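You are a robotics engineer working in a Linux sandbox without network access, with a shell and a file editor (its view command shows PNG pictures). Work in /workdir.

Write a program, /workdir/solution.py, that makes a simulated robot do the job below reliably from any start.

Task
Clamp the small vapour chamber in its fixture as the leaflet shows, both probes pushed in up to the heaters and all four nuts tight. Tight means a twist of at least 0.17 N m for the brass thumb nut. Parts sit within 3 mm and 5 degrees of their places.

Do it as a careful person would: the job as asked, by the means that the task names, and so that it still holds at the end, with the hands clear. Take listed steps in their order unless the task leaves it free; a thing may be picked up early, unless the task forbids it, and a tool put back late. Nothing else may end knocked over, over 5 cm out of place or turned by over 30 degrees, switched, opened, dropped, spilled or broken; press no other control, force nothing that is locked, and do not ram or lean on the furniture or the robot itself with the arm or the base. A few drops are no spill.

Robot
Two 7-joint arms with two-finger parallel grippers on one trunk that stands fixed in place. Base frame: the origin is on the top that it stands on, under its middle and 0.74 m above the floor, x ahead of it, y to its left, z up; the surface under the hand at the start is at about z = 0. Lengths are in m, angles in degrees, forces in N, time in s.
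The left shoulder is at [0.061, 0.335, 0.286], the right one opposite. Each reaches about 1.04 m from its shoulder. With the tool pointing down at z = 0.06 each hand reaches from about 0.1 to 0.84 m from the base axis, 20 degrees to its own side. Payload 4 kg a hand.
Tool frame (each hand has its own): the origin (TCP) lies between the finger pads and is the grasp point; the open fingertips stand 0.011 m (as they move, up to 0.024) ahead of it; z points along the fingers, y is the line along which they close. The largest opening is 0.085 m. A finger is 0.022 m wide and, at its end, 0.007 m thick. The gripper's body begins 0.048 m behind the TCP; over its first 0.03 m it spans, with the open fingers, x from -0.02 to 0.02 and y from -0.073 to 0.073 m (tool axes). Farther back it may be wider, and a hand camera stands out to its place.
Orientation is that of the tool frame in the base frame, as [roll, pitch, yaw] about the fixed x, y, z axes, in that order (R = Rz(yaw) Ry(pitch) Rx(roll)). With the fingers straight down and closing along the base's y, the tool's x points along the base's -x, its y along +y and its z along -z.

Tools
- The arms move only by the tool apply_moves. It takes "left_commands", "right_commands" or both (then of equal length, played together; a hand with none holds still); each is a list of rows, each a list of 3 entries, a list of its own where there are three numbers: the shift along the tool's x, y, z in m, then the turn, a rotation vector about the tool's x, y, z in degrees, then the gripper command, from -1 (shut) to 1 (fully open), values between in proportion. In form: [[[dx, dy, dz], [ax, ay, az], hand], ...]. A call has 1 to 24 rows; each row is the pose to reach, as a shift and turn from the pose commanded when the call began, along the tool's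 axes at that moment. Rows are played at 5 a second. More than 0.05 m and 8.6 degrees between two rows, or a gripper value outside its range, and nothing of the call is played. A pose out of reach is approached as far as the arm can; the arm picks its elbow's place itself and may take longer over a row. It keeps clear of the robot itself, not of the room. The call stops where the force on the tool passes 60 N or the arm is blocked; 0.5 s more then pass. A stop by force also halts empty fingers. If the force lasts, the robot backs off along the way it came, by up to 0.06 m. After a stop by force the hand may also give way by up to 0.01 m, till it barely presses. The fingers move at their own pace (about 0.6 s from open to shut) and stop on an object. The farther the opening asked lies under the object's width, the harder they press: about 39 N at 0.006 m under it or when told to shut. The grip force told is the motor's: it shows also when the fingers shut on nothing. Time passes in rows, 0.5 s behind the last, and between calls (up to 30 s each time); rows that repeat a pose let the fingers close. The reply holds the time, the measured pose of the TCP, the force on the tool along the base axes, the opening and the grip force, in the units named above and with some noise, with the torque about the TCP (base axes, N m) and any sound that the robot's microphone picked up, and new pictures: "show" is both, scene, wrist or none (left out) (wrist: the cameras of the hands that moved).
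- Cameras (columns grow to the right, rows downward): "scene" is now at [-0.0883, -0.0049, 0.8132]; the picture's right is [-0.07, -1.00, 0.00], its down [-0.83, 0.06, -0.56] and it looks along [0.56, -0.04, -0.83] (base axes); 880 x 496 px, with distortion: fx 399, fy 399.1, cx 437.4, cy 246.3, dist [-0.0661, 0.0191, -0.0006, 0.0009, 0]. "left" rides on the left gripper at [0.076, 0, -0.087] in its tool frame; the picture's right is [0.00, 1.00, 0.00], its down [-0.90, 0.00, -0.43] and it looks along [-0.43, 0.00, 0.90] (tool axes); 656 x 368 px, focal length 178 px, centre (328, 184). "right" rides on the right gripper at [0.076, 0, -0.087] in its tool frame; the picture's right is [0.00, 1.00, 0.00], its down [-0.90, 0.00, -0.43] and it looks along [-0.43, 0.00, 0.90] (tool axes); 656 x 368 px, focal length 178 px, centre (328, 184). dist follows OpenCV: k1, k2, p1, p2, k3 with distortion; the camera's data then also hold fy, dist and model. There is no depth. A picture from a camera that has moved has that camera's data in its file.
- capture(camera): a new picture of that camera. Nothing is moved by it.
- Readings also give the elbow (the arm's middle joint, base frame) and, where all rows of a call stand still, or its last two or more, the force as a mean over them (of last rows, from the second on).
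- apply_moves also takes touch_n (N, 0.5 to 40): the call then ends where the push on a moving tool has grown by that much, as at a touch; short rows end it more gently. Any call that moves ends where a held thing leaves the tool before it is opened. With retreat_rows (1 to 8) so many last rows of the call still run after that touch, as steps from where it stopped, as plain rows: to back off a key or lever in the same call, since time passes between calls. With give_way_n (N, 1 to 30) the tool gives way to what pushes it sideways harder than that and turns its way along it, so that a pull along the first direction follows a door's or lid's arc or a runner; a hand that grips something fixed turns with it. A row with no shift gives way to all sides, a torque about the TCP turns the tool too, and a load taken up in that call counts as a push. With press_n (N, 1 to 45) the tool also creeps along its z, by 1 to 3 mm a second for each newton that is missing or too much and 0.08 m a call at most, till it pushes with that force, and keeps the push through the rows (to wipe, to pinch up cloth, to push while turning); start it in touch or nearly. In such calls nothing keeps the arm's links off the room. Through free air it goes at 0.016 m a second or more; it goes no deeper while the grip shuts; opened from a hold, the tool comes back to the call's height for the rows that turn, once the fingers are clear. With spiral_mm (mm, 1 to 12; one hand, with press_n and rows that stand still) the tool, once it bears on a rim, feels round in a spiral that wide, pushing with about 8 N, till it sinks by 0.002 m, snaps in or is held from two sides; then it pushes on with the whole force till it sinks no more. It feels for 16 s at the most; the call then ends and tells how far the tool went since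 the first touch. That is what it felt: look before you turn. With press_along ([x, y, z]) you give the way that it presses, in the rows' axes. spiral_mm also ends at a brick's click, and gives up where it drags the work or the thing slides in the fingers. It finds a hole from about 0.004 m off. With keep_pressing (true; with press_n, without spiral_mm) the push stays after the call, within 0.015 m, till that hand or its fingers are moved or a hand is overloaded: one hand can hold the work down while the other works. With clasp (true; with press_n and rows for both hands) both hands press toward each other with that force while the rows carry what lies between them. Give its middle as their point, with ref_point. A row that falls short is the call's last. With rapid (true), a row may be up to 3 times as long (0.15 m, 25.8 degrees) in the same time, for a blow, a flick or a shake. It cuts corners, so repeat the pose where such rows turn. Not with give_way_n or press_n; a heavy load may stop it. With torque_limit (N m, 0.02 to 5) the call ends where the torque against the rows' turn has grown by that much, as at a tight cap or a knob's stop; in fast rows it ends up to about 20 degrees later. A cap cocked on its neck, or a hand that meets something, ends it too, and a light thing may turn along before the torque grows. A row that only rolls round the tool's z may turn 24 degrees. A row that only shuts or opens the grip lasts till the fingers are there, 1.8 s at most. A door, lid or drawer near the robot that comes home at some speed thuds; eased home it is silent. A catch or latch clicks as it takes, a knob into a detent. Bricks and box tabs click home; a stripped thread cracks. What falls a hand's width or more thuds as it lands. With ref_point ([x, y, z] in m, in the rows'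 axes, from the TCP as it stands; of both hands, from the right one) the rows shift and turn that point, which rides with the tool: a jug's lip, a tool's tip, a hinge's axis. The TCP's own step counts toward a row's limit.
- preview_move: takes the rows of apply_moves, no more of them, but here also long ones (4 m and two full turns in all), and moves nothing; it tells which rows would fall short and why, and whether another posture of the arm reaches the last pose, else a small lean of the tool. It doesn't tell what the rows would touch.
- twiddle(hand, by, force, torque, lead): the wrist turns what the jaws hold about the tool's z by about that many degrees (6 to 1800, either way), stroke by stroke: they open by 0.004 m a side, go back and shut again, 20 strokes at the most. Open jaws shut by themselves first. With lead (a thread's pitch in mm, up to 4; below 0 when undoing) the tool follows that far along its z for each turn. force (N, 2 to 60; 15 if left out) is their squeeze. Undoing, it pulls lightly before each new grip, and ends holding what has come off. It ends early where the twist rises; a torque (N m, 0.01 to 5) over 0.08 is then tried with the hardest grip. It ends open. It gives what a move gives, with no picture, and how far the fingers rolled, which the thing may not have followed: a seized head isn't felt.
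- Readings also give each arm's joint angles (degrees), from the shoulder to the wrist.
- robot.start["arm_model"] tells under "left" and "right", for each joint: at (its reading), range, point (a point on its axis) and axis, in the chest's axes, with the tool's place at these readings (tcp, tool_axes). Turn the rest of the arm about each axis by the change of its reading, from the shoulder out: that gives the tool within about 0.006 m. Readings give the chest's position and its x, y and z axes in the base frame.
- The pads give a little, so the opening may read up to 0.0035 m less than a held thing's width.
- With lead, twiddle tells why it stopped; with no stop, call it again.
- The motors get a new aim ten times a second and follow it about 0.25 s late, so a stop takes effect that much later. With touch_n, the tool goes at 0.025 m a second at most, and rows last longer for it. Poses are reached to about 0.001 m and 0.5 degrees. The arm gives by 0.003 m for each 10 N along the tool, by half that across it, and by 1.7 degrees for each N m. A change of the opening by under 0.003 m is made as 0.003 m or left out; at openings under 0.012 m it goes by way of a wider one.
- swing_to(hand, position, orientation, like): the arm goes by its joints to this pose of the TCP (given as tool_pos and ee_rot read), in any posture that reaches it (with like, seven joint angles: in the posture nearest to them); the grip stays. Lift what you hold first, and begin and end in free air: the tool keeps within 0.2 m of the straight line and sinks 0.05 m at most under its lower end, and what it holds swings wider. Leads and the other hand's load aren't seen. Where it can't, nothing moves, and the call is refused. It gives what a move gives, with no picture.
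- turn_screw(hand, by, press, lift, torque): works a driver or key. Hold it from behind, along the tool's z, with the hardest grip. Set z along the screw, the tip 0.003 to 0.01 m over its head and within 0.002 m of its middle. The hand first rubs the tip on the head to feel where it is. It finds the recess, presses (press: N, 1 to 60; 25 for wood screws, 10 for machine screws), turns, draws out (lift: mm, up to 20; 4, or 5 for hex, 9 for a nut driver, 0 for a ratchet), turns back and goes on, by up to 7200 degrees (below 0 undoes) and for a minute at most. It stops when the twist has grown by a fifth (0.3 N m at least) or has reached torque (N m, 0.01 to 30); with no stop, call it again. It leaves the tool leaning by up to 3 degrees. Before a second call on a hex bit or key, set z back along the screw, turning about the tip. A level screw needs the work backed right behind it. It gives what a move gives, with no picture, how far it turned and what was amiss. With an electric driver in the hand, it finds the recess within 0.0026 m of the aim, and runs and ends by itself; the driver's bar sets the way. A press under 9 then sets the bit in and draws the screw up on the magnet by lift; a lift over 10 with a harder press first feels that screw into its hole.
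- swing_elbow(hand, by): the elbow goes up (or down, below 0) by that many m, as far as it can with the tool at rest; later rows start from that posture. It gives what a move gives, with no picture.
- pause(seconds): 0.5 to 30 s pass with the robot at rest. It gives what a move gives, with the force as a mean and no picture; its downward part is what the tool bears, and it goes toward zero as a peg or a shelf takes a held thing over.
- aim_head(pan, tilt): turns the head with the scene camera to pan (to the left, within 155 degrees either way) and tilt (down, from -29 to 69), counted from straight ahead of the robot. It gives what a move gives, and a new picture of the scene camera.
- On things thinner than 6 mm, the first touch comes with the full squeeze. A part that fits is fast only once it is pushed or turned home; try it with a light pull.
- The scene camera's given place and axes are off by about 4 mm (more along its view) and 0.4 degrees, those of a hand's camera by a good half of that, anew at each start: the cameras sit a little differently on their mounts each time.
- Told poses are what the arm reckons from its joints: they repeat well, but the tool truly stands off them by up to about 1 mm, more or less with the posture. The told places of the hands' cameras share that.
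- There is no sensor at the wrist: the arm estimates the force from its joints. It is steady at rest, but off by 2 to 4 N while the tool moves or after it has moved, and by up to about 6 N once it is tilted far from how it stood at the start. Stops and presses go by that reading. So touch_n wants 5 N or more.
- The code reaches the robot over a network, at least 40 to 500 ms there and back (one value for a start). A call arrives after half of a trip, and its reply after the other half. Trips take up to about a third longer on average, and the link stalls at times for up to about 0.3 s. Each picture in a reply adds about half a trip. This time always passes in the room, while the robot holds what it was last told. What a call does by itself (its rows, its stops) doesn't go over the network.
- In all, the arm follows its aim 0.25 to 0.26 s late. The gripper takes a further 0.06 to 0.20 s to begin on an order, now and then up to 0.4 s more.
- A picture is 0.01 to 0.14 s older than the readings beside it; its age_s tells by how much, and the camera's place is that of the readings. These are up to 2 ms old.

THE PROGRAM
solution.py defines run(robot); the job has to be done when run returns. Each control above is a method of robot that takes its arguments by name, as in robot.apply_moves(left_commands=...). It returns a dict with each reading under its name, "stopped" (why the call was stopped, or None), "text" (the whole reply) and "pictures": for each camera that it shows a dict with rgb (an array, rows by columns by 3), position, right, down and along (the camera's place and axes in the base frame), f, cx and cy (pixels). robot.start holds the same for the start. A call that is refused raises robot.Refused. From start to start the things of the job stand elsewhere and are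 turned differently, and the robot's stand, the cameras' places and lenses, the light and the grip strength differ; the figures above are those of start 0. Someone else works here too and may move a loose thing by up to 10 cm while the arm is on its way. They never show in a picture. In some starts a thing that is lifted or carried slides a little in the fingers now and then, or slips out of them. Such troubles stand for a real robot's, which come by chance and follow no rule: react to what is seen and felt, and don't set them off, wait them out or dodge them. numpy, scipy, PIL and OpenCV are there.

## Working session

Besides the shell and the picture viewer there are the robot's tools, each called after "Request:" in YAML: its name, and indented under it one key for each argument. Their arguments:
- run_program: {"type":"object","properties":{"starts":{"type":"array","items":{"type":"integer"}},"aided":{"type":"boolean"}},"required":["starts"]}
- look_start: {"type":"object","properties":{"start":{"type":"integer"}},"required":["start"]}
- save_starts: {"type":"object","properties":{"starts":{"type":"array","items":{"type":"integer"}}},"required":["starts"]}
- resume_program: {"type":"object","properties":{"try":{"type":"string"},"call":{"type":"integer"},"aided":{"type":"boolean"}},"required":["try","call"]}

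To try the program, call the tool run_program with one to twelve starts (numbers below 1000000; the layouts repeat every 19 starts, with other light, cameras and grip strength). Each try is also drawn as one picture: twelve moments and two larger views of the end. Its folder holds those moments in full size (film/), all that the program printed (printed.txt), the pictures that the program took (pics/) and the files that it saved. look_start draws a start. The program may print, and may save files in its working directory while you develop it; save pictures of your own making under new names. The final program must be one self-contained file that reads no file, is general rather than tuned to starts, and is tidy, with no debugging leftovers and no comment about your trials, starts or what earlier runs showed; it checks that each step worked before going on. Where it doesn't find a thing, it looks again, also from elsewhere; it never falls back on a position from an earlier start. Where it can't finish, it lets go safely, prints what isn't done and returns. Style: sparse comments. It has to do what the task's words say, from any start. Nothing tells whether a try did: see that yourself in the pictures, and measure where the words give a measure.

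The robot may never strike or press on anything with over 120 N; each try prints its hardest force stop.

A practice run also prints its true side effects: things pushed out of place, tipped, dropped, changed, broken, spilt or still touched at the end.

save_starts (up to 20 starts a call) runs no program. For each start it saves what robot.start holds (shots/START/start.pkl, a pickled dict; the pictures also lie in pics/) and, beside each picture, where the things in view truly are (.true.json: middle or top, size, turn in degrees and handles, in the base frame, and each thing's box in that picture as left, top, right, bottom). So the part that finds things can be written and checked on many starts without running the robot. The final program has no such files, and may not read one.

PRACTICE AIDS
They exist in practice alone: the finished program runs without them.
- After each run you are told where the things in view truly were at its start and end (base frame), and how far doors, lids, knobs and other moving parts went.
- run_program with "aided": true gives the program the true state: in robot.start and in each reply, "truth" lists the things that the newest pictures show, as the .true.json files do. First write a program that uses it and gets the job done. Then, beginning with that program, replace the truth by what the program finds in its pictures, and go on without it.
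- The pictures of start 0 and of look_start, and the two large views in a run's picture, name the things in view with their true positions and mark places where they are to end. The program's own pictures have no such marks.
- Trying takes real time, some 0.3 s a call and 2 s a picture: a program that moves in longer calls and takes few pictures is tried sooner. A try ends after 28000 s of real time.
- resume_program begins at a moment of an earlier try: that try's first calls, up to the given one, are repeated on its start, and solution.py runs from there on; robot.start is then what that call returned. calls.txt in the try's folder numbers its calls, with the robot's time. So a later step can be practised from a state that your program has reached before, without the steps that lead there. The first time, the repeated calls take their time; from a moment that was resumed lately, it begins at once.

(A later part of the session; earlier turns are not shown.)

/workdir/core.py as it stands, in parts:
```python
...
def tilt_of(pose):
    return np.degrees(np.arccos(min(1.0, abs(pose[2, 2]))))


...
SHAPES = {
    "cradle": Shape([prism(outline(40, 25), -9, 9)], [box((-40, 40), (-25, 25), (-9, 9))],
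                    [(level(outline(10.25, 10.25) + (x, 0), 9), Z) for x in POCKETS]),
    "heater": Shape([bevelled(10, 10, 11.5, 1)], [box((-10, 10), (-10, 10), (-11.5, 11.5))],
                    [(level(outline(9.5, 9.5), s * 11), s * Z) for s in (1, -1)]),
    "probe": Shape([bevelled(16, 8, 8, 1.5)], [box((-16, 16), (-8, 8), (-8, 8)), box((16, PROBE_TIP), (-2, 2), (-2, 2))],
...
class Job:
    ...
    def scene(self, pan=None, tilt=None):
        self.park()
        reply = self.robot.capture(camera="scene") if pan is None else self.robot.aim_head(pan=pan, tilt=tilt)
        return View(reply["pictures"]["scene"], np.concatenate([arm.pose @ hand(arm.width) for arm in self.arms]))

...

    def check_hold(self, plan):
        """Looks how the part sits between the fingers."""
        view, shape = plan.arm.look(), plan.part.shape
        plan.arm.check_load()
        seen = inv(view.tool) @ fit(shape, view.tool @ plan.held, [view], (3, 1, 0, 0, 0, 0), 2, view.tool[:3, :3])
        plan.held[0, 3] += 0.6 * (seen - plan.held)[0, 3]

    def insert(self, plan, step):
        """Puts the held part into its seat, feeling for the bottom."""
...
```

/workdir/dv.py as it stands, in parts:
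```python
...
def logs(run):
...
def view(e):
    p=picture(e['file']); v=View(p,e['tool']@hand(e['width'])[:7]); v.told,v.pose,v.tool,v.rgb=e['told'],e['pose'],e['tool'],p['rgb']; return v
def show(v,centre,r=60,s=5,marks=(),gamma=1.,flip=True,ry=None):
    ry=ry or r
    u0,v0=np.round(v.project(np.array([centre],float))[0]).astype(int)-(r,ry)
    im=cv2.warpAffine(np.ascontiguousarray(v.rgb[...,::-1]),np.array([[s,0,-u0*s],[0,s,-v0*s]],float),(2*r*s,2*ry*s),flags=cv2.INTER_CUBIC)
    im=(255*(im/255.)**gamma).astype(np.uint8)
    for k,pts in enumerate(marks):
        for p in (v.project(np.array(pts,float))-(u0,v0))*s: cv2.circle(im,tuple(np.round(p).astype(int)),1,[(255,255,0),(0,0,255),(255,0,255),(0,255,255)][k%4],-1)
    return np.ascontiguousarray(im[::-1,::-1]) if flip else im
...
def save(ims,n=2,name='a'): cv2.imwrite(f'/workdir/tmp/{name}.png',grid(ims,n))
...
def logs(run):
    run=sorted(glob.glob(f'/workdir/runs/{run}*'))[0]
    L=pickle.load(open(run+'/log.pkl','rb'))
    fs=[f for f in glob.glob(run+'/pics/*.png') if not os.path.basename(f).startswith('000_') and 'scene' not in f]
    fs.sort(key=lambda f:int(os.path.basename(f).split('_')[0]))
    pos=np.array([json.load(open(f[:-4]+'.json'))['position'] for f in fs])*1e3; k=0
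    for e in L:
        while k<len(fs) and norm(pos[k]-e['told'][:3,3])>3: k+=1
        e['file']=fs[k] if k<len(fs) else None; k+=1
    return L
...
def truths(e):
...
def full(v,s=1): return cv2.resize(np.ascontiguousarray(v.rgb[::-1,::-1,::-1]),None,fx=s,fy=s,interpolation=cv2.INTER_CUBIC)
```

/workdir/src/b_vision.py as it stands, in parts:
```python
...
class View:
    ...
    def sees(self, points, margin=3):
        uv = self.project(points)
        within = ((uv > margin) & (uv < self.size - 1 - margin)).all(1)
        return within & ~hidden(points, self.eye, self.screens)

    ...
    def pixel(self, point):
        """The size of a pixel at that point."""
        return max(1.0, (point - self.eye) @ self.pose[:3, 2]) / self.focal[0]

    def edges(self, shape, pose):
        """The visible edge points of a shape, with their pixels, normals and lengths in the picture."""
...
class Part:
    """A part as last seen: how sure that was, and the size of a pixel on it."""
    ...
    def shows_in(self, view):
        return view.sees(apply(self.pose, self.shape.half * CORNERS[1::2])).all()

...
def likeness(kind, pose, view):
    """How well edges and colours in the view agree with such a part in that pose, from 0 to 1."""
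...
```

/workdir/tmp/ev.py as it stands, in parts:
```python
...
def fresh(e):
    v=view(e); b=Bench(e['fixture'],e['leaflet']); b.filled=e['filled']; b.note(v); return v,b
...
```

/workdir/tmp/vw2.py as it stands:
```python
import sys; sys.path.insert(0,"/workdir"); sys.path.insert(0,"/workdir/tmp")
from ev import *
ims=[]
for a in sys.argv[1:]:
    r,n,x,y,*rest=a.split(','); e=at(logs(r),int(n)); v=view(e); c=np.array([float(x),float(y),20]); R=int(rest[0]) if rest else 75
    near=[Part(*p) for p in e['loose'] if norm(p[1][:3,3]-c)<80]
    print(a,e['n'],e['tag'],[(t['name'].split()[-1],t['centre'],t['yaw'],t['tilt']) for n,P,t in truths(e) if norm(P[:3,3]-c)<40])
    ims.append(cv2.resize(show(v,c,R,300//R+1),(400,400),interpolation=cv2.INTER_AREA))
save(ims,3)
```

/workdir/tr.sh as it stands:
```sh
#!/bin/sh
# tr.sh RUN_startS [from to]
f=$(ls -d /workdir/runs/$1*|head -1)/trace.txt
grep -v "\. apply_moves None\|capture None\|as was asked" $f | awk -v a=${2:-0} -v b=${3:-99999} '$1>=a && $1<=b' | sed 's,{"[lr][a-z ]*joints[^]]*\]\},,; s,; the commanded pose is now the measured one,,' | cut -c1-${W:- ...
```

View /workdir/tmp/a.png

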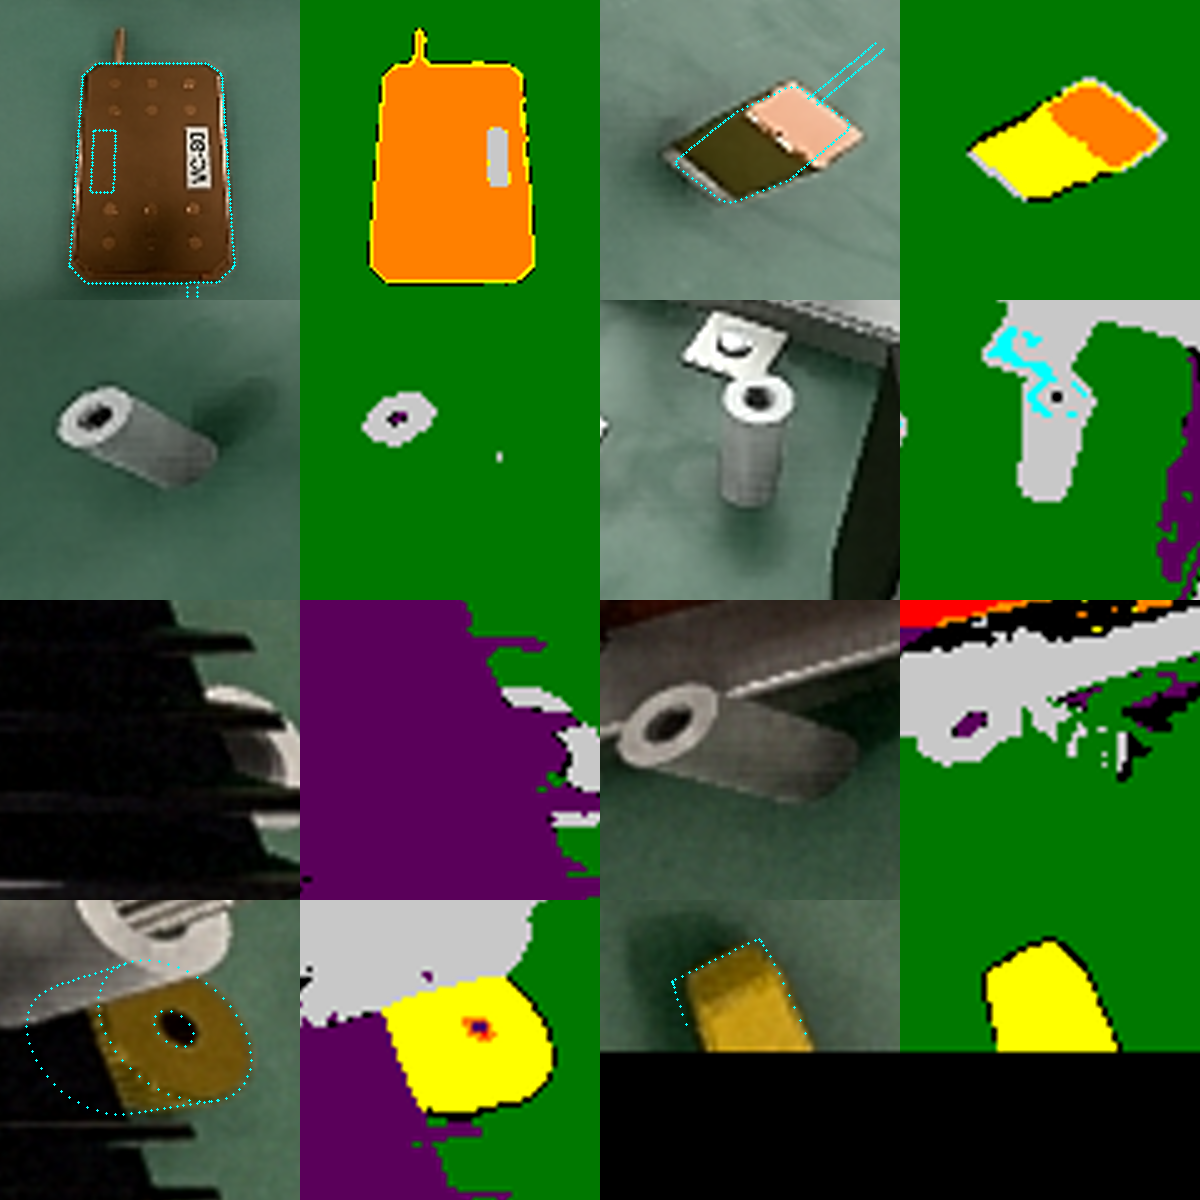

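```bash
cd /workdir && sed -i "s#run=sorted(glob.glob(f'/workdir/runs/{run}\*'))\[0\]#run='/workdir/runs/'+run#" dv.py && sed -i 's#^f=.*#f=/workdir/runs/$1/trace.txt#' tr.sh && python3 tmp/vw2.py 015_start4,52,363,3 015_start4,90,363,3 015_start1,56,356,75 015_start18,70,330,-100 015_start18,330,350,-90 015_start5,400,174,302,100;  W=200 ./tr.sh 015_start1 35 52; ./tr.sh 015_start5 250 330 | head -24
```

```text
015_start4,52,363,3 50 look_at/inspect [('cradle', [0.363, 0.003, 0.039], 61.0, 30)]
015_start4,90,363,3 88 look_at/inspect [('cradle', [0.363, 0.003, 0.039], 61.0, 30)]
015_start1,56,356,75 55 look_at/inspect [('cradle', [0.359, 0.096, 0.025], 164.0, 90)]
015_start18,70,330,-100 69 look_at/inspect []
015_start18,330,350,-90 330 look_at/inspect [('cradle', [0.371, -0.09, 0.021], -90.0, 0), ('heater', [0.319, -0.103, 0.022], -63.0, 90), ('heater', [0.371, -0.069, 0.035], 90.0, 47)]
015_start5,400,174,302,100 400 look_at/inspect [('sink', [0.174, 0.302, 0.016], -134.0, 0)]
  35   54.5 gauge R [509.4 -69.6   0.7]y-90t0 leaflet [ 527.8 -220.3    0. ]y-89t0 mount [-1.9  1.7 -0.8] cradle:0.9 heater:0.9,0.8 probe:0.9,0.8,0.6,0.4,0.4,0.4 chamber:0.8 sink:0.4 sleeve:0.9,0.9,0.
  35   54.5 plan <L c8.5 cradle[727.1  75.    9. ] y-209 t0 s0.93 p1.2 w50 p0 direct> 
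  41   69.3 agrees True cradle[728.8  72.5   9. ] y-210 t0 s0.95 p0.9 
  43   74.8 feel [-0.3  0.3  0.4  0.   0.1 -0.1] F[-1.4 -2.4 -0.3] 
  45   77.6 take w49.9 held [-0.3  0.   0.4  0.   0.   0. ] j[22. 73.  9. 21. -9. 86. 10.] 
  48   83.3   . swing_to {'hand': 'left', 'position': [0.34326000599364886, 0.0803374154151689, 0.37], 'orientation': [180.0, 0.0, -0.04690769713898017], 'like': [np.float64(42.120419868332725), 20, 0
  48   83.3 swing L [509.6 -70.   99.3]y-180t0 -> None 
  50   84.3   . apply_moves stopped in row 1 (left hand): the held thing left the tool {'heard': 'thud'} [0.3593, 0.0661, 0.3494] [0.0, 0.3, -0.1] [-0.12, 0.04, -0.08] 0.0
  50   84.3 TROUBLE in insert the part has slipped out of the fingers
 251  346.1 inspect [320.6 110.5   0.6] 260 -> None 
 254  348.4 inspect [490.6 109.7   0.6] 260 -> None 
 257  353.2 inspect [-19.4 112.    0.6] 260 -> None 
 258  353.2 PREVIEW left hand would fall short: row 4, 5, 6, 7, 8, 9, 10, 11, 12, 13, 14, 15, 16 (row 4: the arm would meet the robot's body; short by 0.033 m and 7.0 degrees; another postur
 259  353.2 PREVIEW left hand would fall short: row 4, 5, 6, 7, 8, 9, 10, 11, 12, 13, 14, 15, 16 (row 4: the arm would meet the robot's body; short by 0.033 m and 7.0 degrees; another postur
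 265  365.7 inspect [ 148.8 -288.8    0.6] 260 -> None 
 268  367.7 inspect [ 318.8 -289.5    0.6] 260 -> None 
 271  370.2 inspect [ 488.8 -290.3    0.6] 260 -> None 
 276  377.0 inspect [151.5 311.2   0.6] 260 -> None 
 279  379.4 inspect [321.5 310.5   0.6] 260 -> None 
 279  379.4 plan <L c3.2 sink[449.7 540.4   4. ] y-269 t0 s0.34 p2.3 w49 p0 direct> 
 285  387.2 inspect [449.7 540.4   0. ] 280 -> None 
 288  391.3   . aim_head {'pan': 0, 'tilt': 60}
 289  393.1   . aim_head {'pan': -35, 'tilt': 62}
 290  395.3   . aim_head {'pan': 35, 'tilt': 62}
 291  397.1   . aim_head {'pan': 0, 'tilt': 45}
 294  402.7 inspect [150.3 -89.9   1. ] 260 -> None 
 297  405.7 inspect [490.3 -89.1   1. ] 260 -> None 
 298  405.7 PREVIEW right hand would fall short: row 12 (row 12: the arm would meet the robot's body; short by 0.017 m and 3.0 degrees; no clear posture reaches the last pose from here; it d
 299  405.7 PREVIEW right hand would fall short: row 12 (row 12: the arm would meet the robot's body; short by 0.017 m and 3.0 degrees; no clear posture reaches the last pose from here; it d
 300  405.7 PREVIEW right hand would fall short: row 22 (row 22: the arm would meet the robot's body; short by 0.02 m and 0.0 degrees; no clear posture reaches the last pose from here; it do
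 301  405.7 PREVIEW right hand would fall short: row 12 (row 12: the arm would meet the robot's body; short by 0.017 m and 3.0 degrees; no clear posture reaches the last pose from here; it d
 304  408.3 REFUSED swing_to it found no way there; nothing moved
 304  408.3 swing R [ -17.8 -100.8  174.7]y-80t0 -> None 
```

View /workdir/tmp/a.png

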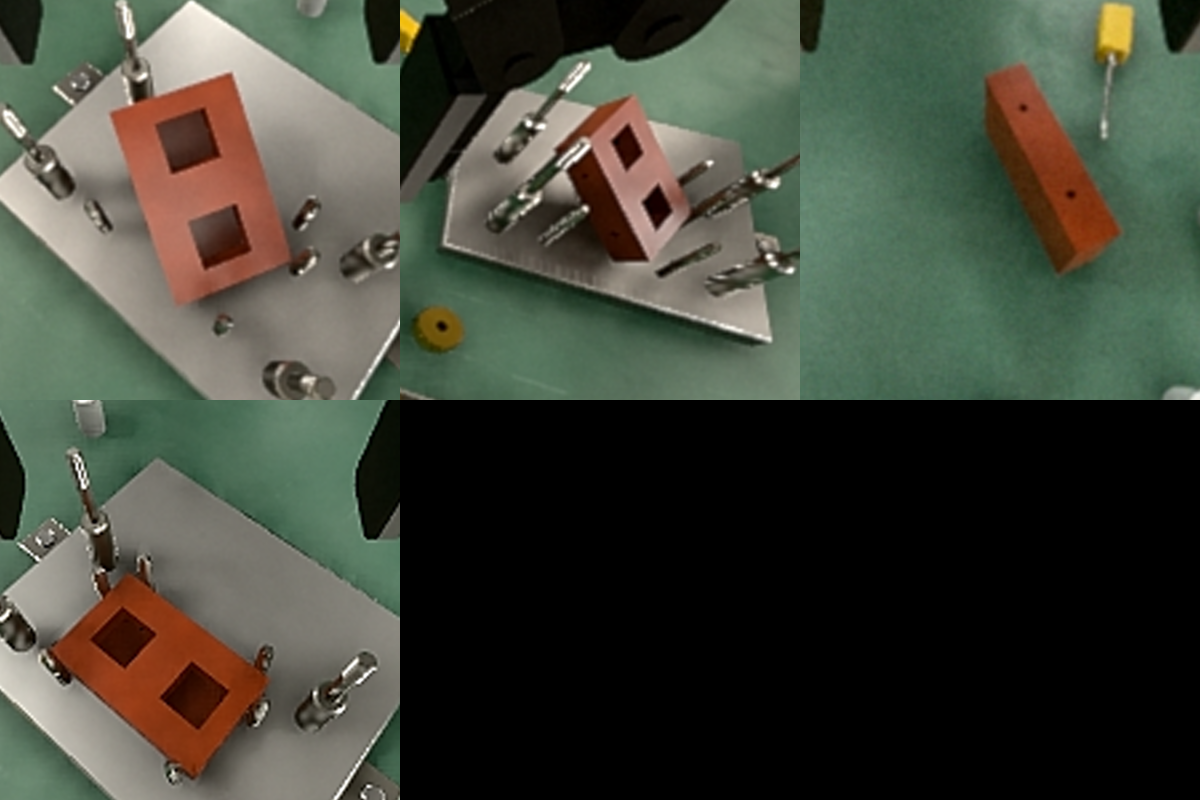

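```bash
cd /workdir && ./tr.sh 015_start5 200 250 | grep -v "feel\|check" | head -20; ./tr.sh 015_start0 75 130 | grep -v "feel\|check" | head -14; ./tr.sh 015_start13 70 130 | grep -v "feel\|check" | head -12; python3 - <<'E'
import sys; sys.path.insert(0,'tmp')
from ev import *
L=logs('015_start5'); ims=[]
for e in L:
    if 200<e['n']<280 and any(n=='sink' for n,P,t in truths(e)):
        v,b=fresh(e); P=[P for n,P,t in truths(e) if n=='sink'][0]
        print(e['n'],P[:2,3],Part('sink',P).shows_in(v),round(v.pixel(P[:3,3]),1),round(likeness('sink',P,v),2),[(p.spot,round(p.score,2)) for p in b.loose if p.kind=='sink'])
        if v.sees(P[None,:3,3])[0]: ims.append(full(v))
f=sorted(glob.glob('runs/015_start5/pics/*scene.png'))
ims=ims[:2]+[cv2.resize(cv2.imread(f[k]),(656,368)) for k in (1,4)]
save(ims,2)
E
```

```text
 202  273.2 inspect [172.7 303.7   0. ] 280 -> None 
 202  273.2 plan <R c11.9 sink[171.9 304.3   4. ] y45 t0 s0.81 p1.9 w76 p12 direct> 
 216  297.2 inspect [181.  294.9   0. ] 220 -> None 
 216  297.2 recover  -> None 
 216  297.2 plan <R c11.9 sink[171.5 303.6   4. ] y46 t0 s0.79 p1.5 w76 p12 direct> 
 222  307.0 plan <R c10.9 sink[171.5 303.6   4. ] y46 t0 s0.47 p1.5 w76 p12 direct> 
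 231  317.5 inspect [171.5 303.6   0. ] 280 -> None 
 234  322.5   . aim_head {'pan': 0, 'tilt': 60}
 235  324.3   . aim_head {'pan': -35, 'tilt': 62}
 236  326.6   . aim_head {'pan': 35, 'tilt': 62}
 237  328.4   . aim_head {'pan': 0, 'tilt': 45}
 240  332.5 inspect [149.7 -88.8   0.6] 260 -> None 
 243  335.6 inspect [489.7 -90.3   0.6] 260 -> None 
 248  343.2 inspect [150.6 111.2   0.6] 260 -> None 
  77  122.7 insert heater 1 [-0.5  0.1 -0.4  0.1 -0.1 -0.2] 
  80  126.2 sits heater 1  -> True 
  83  132.5   . aim_head {'pan': 0, 'tilt': 60}
  84  134.7   . aim_head {'pan': -35, 'tilt': 62}
  85  137.3   . aim_head {'pan': 35, 'tilt': 62}
  86  139.4   . aim_head {'pan': 0, 'tilt': 45}
  89  143.9 inspect [510.2 100.3   0.3] 260 -> None 
  92  146.5 inspect [510.3 270.3   0.3] 260 -> None 
  95  149.6 inspect [710.2 100.2   0.3] 260 -> None 
  98  152.1 inspect [710.2 -69.8   0.3] 260 -> None 
  98  152.1 plan NONE heater[922.1 -47.6  11.5] y73 t0 s0.91 p1.3 
 103  163.7 inspect [922.1 -47.6  11.5] 170 -> None 
 103  163.7 plan NONE heater[922.1 -47.6  11.5] y73 t0 s0.54 p1.3 
 106  165.4 inspect [922.1 -47.6  11.5] 170 -> None 
  71  112.0 sits heater 1  -> True 
  74  118.1   . aim_head {'pan': 0, 'tilt': 60}
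  75  120.3   . aim_head {'pan': -35, 'tilt': 62}
  76  122.9   . aim_head {'pan': 35, 'tilt': 62}
  77  125.1   . aim_head {'pan': 0, 'tilt': 45}
  80  129.5 inspect [490.3 -99.4   0.4] 260 -> None 
  85  137.6 inspect [489.8 240.6   0.4] 260 -> None 
  90  145.1 inspect [ 490.6 -269.4    0.4] 260 -> None 
  93  147.8 inspect [290.3 -99.7   0.4] 260 -> None 
  96  150.2 inspect [290.1  70.3   0.4] 260 -> None 
 101  158.8 inspect [289.8 240.3   0.4] 260 -> None 
 106  165.6 inspect [ 290.6 -269.7    0.4] 260 -> None 
202 [174. 302.] True 1.8 0.62 [(array([171.85, 304.31,   4.  ]), 0.81)]
208 [174. 302.] False 1.0 0.5 [(array([172.79, 304.  ,   4.  ]), 0.76)]
216 [174. 302.] True 1.5 0.56 [(array([171.53, 303.58,   4.  ]), 0.79)]
222 [174. 302.] False 1.0 0.5 [(array([172.81, 303.85,   4.  ]), 0.71)]
225 [174. 302.] False 1.0 0.54 [(array([173.  , 303.41,   4.  ]), 0.75)]
231 [174. 302.] True 1.8 0.61 [(array([171.71, 303.93,   4.  ]), 0.8)]
240 [174. 302.] False 0.5 0.0 []
243 [174. 302.] True 1.9 0.4 [(array([167.89, 310.88,   4.  ]), 0.84)]
248 [174. 302.] False 1.8 0.27 [(array([173.85, 305.94,   4.  ]), 0.42)]
251 [174. 302.] True 2.0 0.56 [(array([170.7, 305.2,   4. ]), 0.84)]
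254 [174. 302.] False 2.4 0.0 []
257 [174. 302.] False 2.1 0.45 [(array([180.8, 309.3,   4. ]), 0.61)]
265 [174. 302.] False 0.8 0.0 []
268 [174. 302.] False 1.3 0.0 []
271 [174. 302.] False 2.2 0.29 [(array([158.85, 342.59,   4.  ]), 0.5)]
276 [174. 302.] True 1.6 0.58 [(array([171.95, 303.31,   4.  ]), 0.78)]
279 [174. 302.] True 1.8 0.56 [(array([171.49, 303.02,   4.  ]), 0.77), (array([449.73, 540.37,   4.  ]), 0.34)]
```

View /workdir/tmp/a.png

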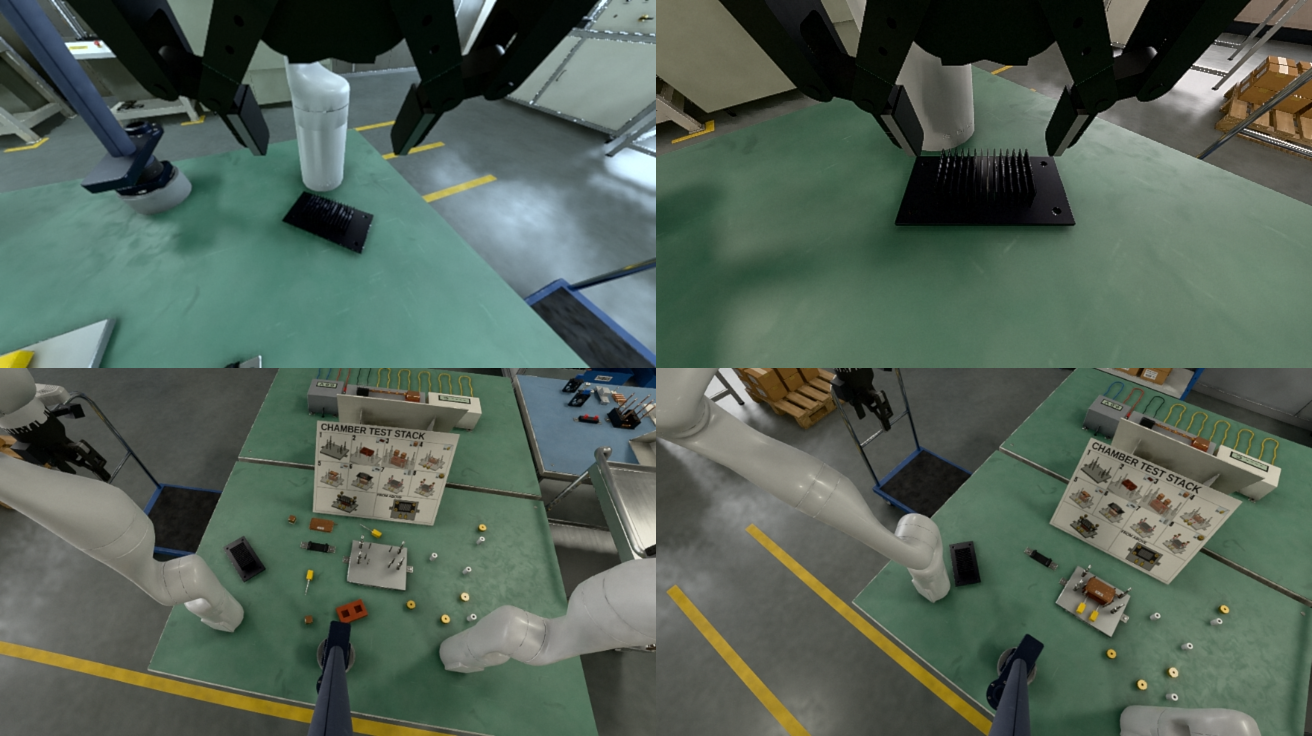

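```bash
cd /workdir && cat > tmp/hold.py <<'E'
import sys; sys.path.insert(0,"/workdir")
from dv import *
ims=[]
for r in sys.argv[1:]:
    L=logs(r); line=r; last=None
    for e in L:
        if not e['tag'].startswith('check_hold'): continue
        k=e['plan']['kind']; P=e['tool']@e['plan']['held']
        T=[(Q,t) for n,Q,t in truths(e) if n==k and norm(Q[:3,3]-P[:3,3])<20]
        if not T: line+=f' {k}:none'; continue
        Q,t=T[0]; d=(Q-P)[:3,3]@e['tool'][:3,:3]; tl=min(t['tilt'],180-t['tilt'])
        odd=norm(d)>2 or abs(tl-tilt_of(P))>1.5
        line+=f' {k[:2]}'+(f"[{e['n']}]{d.round(1)}t{t['tilt']}" if odd else '')
        if odd and len(ims)<12:
            v=view(e); ims.append(cv2.resize(show(v,P[:3,3],45,7,[v.edges(SHAPES[k],P)[0]]),(315,315),interpolation=cv2.INTER_AREA))
    print(line)
if ims: save(ims,4)
E
python3 tmp/hold.py $(ls runs | grep "^01[45]")
```

```text
014_start2 cr he he pr pr ch si sl
014_start6 cr he he pr pr ch si sl sl sl
015_start0 cr he
015_start1
015_start10 cr he he pr pr ch si sl sl sl sl nu nu[301][ 0.6  0.2 16.4]t0 nu[309][-0.6  0.1 15. ]t0 nu[316][-0.9  0.3 11.4]t0
015_start11 cr he he pr pr ch
015_start13 cr he he pr pr ch si sl sl sl sl nu nu
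015_start18 cr he[80][-2.6 -0.4  1.8]t90 he[87][-2.6  0.1  2.7]t90 he[133][-0.5  0.2 -4.9]t1 he[140][ 0.1 -0.  13.1]t50 he[149][ 0.6  0.2 13.2]t45
015_start4
015_start5 cr he he pr pr ch
```

View /workdir/tmp/a.png

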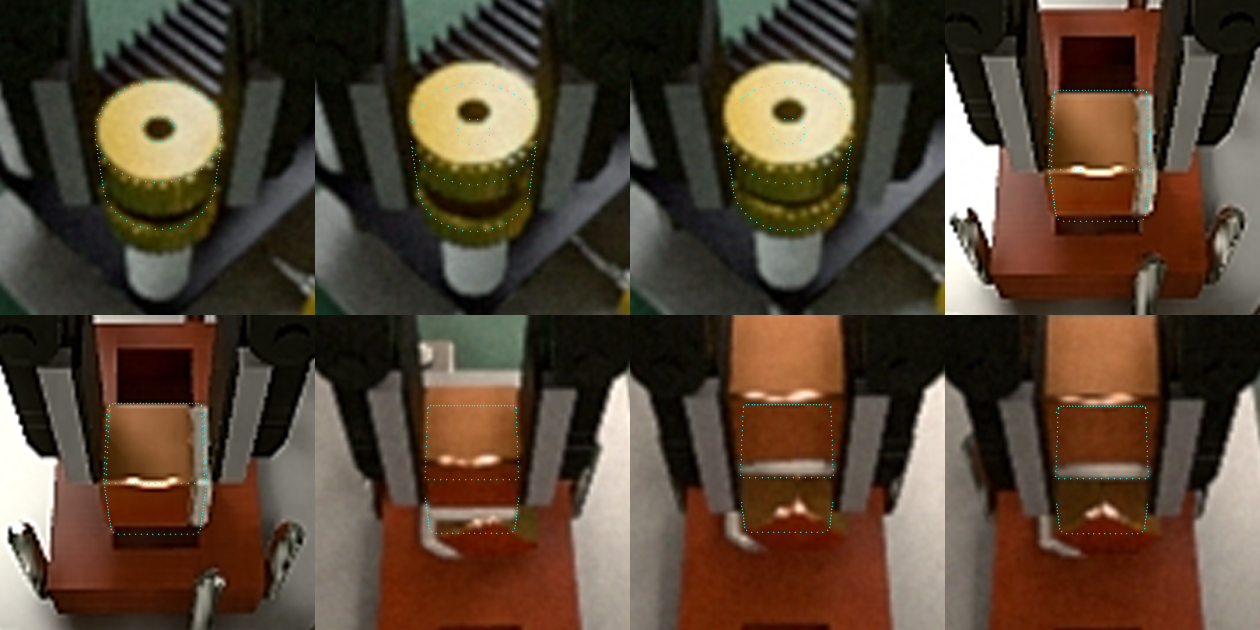

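```bash
cd /workdir && wc -l src/*.py && cat src/a_geometry.py
```

```text
  237 src/a_geometry.py
  387 src/b_vision.py
  199 src/c_motion.py
   96 src/d_plan.py
   63 src/e_bench.py
  345 src/f_job.py
 1327 total
"""Builds the vapour chamber test stack in the order of its leaflet.

Lengths are in mm, angles in degrees, poses are 4x4 matrices in the base frame.
"""
import itertools

import cv2
import numpy as np
from numpy.linalg import inv, norm
from scipy.spatial import ConvexHull
from scipy.spatial.transform import Rotation

# ---------------------------------------------------------------- geometry

X, Y, Z = np.eye(3)
CORNERS = np.array(list(itertools.product((-1.0, 1.0), repeat=3)))


def frame(x=0.0, y=0.0, z=0.0, yaw=0.0, pitch=0.0, roll=0.0):
    pose = np.eye(4)
    pose[:3, :3] = Rotation.from_euler("xyz", [roll, pitch, yaw], degrees=True).as_matrix()
    pose[:3, 3] = x, y, z
    return pose


def moved(pose, shift=(0, 0, 0), turn=(0, 0, 0)):
    """The pose shifted, and turned about its own origin, along the outer axes."""
    out = pose.copy()
    out[:3, :3] = Rotation.from_rotvec(turn, degrees=True).as_matrix() @ pose[:3, :3]
    out[:3, 3] += shift
    return out


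def at_height(pose, z):
    return moved(pose, Z * (z - pose[2, 3]))


def apply(pose, points):
    return np.asarray(points, float) @ pose[:3, :3].T + pose[:3, 3]


def turn_between(a, b):
    return Rotation.from_matrix(b[:3, :3] @ a[:3, :3].T).as_rotvec(degrees=True)


def distance(a, b):
    return norm(a[:2, 3] - b[:2, 3])


def heading(vector):
    return np.degrees(np.arctan2(vector[1], vector[0]))


def yaw_of(pose):
    return heading(pose[:3, 1]) - 90


def tilt_of(pose):
    return np.degrees(np.arccos(min(1.0, abs(pose[2, 2]))))


def wrap(angle, period=360):
    return (angle + period / 2) % period - period / 2


def box(x, y, z):
    """A box from its ranges, as the matrix that maps the cube of side 2 onto it."""
    ranges = np.array([x, y, z], float)
    out = np.diag([*np.abs(ranges[:, 1] - ranges[:, 0]) / 2, 1])
    out[:3, 3] = ranges.mean(1)
    return out


def beam(a, b, width, depth):
    """A box from point a to point b; its width lies as nearly along x as it can."""
    along = np.subtract(b, a) / 2
    third = np.cross(along, X + 1e-6 * Y)
    third /= norm(third)
    out = np.eye(4)
    out[:3, :3] = np.c_[np.cross(third, along) / norm(along) * width / 2, along, third * depth / 2]
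    out[:3, 3] = a + along
    return out


def corners(boxes):
    return np.einsum("nij,kj->nki", boxes[:, :3, :3], CORNERS) + boxes[:, None, :3, 3]


def gap(first, second):
    """A lower bound on the distance between two sets of boxes, by separating axes."""
    ends = [b[:, :3, :3].transpose(0, 2, 1) for b in (first, second)]
    offsets = first[:, None, :3, 3] - second[None, :, :3, 3]
    spans = [np.abs(e).sum(1) for e in ends]
    rough = (np.abs(offsets) - spans[0][:, None] - spans[1][None]).max(2)
    i, j = np.nonzero(rough < 30)
    if not len(i):
        return 30.0
    a, b = ends[0][i], ends[1][j]
    axes = np.concatenate([a, b, np.cross(a[:, :, None], b[:, None]).reshape(-1, 9, 3) + 1e-6], 1)
    axes /= norm(axes, axis=2, keepdims=True)
    reach = np.abs(axes @ np.concatenate([a, b], 1).transpose(0, 2, 1)).sum(2)
    return min(30.0, (np.abs(axes @ offsets[i, j][:, :, None])[..., 0] - reach).max(1).min())


def hidden(points, eye, boxes):
    """Which of the points have a box between them and the eye."""
    if not len(boxes):
        return np.zeros(len(points), bool)
    back = inv(boxes)
    start = (back[:, :3, :3] @ eye + back[:, :3, 3])[:, :, None]
    way = back[:, :3, :3] @ (points - eye).T + 1e-9
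    one, two = (-1 - start) / way, (1 - start) / way
    enter, leave = np.minimum(one, two).max(1), np.maximum(one, two).min(1)
    return ((enter < leave) & (enter < 1) & (enter > 0)).any(0)


# ---------------------------------------------------------------- models

def outline(x, y, cut=0.0):
    return np.array([(sx * (x - a), sy * (y - b))
                     for sx, sy in ((1, 1), (-1, 1), (-1, -1), (1, -1))
                     for a, b in (((0, cut), (cut, 0))[::sx * sy] if cut else ((0, 0),))])


def circle(radius, sides=24):
    angles = np.arange(sides) * 2 * np.pi / sides
    return radius * np.c_[np.cos(angles), np.sin(angles)]


def level(points, z):
    return np.c_[points, np.full(len(points), z)]


def prism(points, low, high):
    return np.r_[level(points, low), level(points, high)]


def bevelled(x, y, z, bevel):
    return np.concatenate([CORNERS * (np.array([x, y, z]) - bevel + bevel * a) for a in (X, Y, Z)])


def hull_edges(body):
    """The edges of a convex body, each with the normals of its two faces."""
    hull = ConvexHull(body)
    normals = hull.equations[:, :3]
    return [(*body[np.delete(vertices, k)], normals[face], normals[other], 0)
            for face, (vertices, others) in enumerate(zip(hull.simplices, hull.neighbors))
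            for k, other in enumerate(others) if other > face and normals[face] @ normals[other] < 0.9999]


class Shape:
    """Convex bodies, further lines that show on them, and boxes for the room that they take."""

    def __init__(self, bodies, boxes, lines=(), screens=(), step=1.3):
        self.body = bodies[0] if bodies else np.zeros((1, 3))
        self.half = np.abs(self.body).max(0)
        self.boxes, self.screens = (np.array(b).reshape(-1, 4, 4) for b in (boxes, screens))
        segments = [edge for body in bodies for edge in hull_edges(body)]
        for points, normal in lines:
            pairs = zip(points, np.roll(points, -1, 0)) if len(points) > 2 else [np.array(points, float)]
            segments += [(a, b, normal, 0 * normal, 1) for a, b in pairs]
        rows = []
        for a, b, first, second, drawn in segments:
            count = max(1, round(norm(b - a) / step))
            rows += [np.r_[a + (b - a) * (k + 0.5) / count, (b - a) / count, first, second, drawn]
                     for k in range(count)]
        self.points, self.steps, self.first, self.second, drawn = np.split(np.array(rows), [3, 6, 9, 12], 1)
        self.drawn = drawn[:, 0] > 0

    def edges(self, eye):
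        """Points on the edges that show from the eye, and the short steps along them."""
        sight = eye - self.points
        first, second = (sight * self.first).sum(1), (sight * self.second).sum(1)
        shown = np.where(self.drawn, first > 0.25 * norm(sight, axis=1), first * second < 0)
        shown &= ~hidden(self.points, eye, self.screens)
        return self.points[shown], self.steps[shown]

    def rest_height(self, pose):
        return -(corners(self.boxes[:1])[0] @ pose[2, :3]).min()


def ring(radius, half, bore):
    lines = [(level(circle(r, n), s * half), s * Z) for s in (1, -1) for r, n in ((radius, 24), (bore, 12))]
    return Shape([prism(circle(radius), -half, half)], [box((-radius, radius), (-radius, radius), (-half, half))], lines)


STUDS = [(-28, 62), (28, -62), (28, 62), (-28, -62)]
PINS = [(-28, 33), (-28, -33), (28, 33), (28, -33), (-11, 43), (-11, -43)]
POCKETS = [20, -20]
PLATE_TOP, PIN_TOP, SHOULDER_TOP, STUD_TOP = 12, 47.5, 45, 88
PROBE_TIP = 64
FINS = box((-38, 38), (-25, 25), (4, 28))

# Each part has its origin in the middle of its body, x along it and z up.
SHAPES = {
    "cradle": Shape([prism(outline(40, 25), -9, 9)], [box((-40, 40), (-25, 25), (-9, 9))],
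                    [(level(outline(10.25, 10.25) + (x, 0), 9), Z) for x in POCKETS]),
    "heater": Shape([bevelled(10, 10, 11.5, 1)], [box((-10, 10), (-10, 10), (-11.5, 11.5))],
                    [(level(outline(9.5, 9.5), s * 11), s * Z) for s in (1, -1)]),
    "probe": Shape([bevelled(16, 8, 8, 1.5)], [box((-16, 16), (-8, 8), (-8, 8)), box((16, PROBE_TIP), (-2, 2), (-2, 2))],
                   [(np.array([(22, y, 0), (PROBE_TIP - 1, y, 0)]), Z) for y in (1.2, -1.2)],
                   [box((-16, 16), (-6, 6), (-6, 6))]),
    "chamber": Shape([prism(outline(40, 25, 5), -1, 1)], [box((-40, 40), (-25, 25), (-2.25, 2.25)), box((40, 54), (10, 14), (-2, 2))],
                     [(level(outline(11.5, 3.7) - (0, 16), 2.2), Z)]
                     + [(np.array([(41, y, 0), (53, y, 0)]), Z) for y in (10.5, 13.5)]),
    "sink": Shape([prism(outline(75, 40), -4, 4)], [box((-75, 75), (-40, 40), (-4, 4)), FINS], screens=[FINS]),
    "sleeve": ring(8, 13, 3.5),
    "nut": ring(12.2, 8.5, 3.2),
}
NEEDED = {"cradle": 1, "heater": 2, "probe": 2, "chamber": 1, "sink": 1, "sleeve": 4, "nut": 4}
SYMMETRY = {"cradle": 180, "heater": 90, "probe": 360, "chamber": 360, "sink": 180, "sleeve": 0, "nut": 0}

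# The fixture has its origin on the bench amid the studs, x toward its back.
POSTS = ([(spot, 6.5, PLATE_TOP, SHOULDER_TOP) for spot in STUDS] + [(spot, 2.6, SHOULDER_TOP, STUD_TOP) for spot in STUDS]
         + [(spot, 2.5, PLATE_TOP, PIN_TOP) for spot in PINS])


def post_boxes(scale):
    return [box((x - scale * r, x + scale * r), (y - scale * r, y + scale * r), z) for (x, y), r, *z in POSTS]


PLATE = Shape([prism(outline(73.65, 88.65) - (23, 0), PLATE_TOP - 0.01, PLATE_TOP)]
              + [prism(circle(r, 16) + spot, low, high) for spot, r, low, high in POSTS],
              [box((-98, 52), (-90, 90), (0, PLATE_TOP)), box((-35, -11), (-114, 114), (0, 5))] + post_boxes(1),
              screens=post_boxes(0.65), step=2.5)

# The chamber's rest is bolted down to the left of the fixture.
REST_TOP = 14
REST = frame(10, 200) @ np.array([box((-12, 12), (-57, 57), (0, 2)), box((-15, 15), (-35, 35), (0, 3))]
                                 + [box((-15, 15), (s * 26, s * 31), (0, REST_TOP)) for s in (1, -1)]
                                 + [box((-4, 4), (s * 42, s * 50), (0, 4.5)) for s in (1, -1)])

# The leaflet has its origin in the middle of its foot, x toward its back.
SHEET = np.array([(0, -210, 3), (0, 210, 3), (188, 210, 263), (188, -210, 263)], float)
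LEAFLET = Shape([np.r_[SHEET, SHEET + (1, 0, -1)]],
                [frame(yaw=90) @ beam((0, -5, 0), (0, -193, 260), 420, 12), box((110, 600), (-210, 210), (0, 140)),
                 box((185, 600), (-260, 260), (0, 275))], step=8)
```

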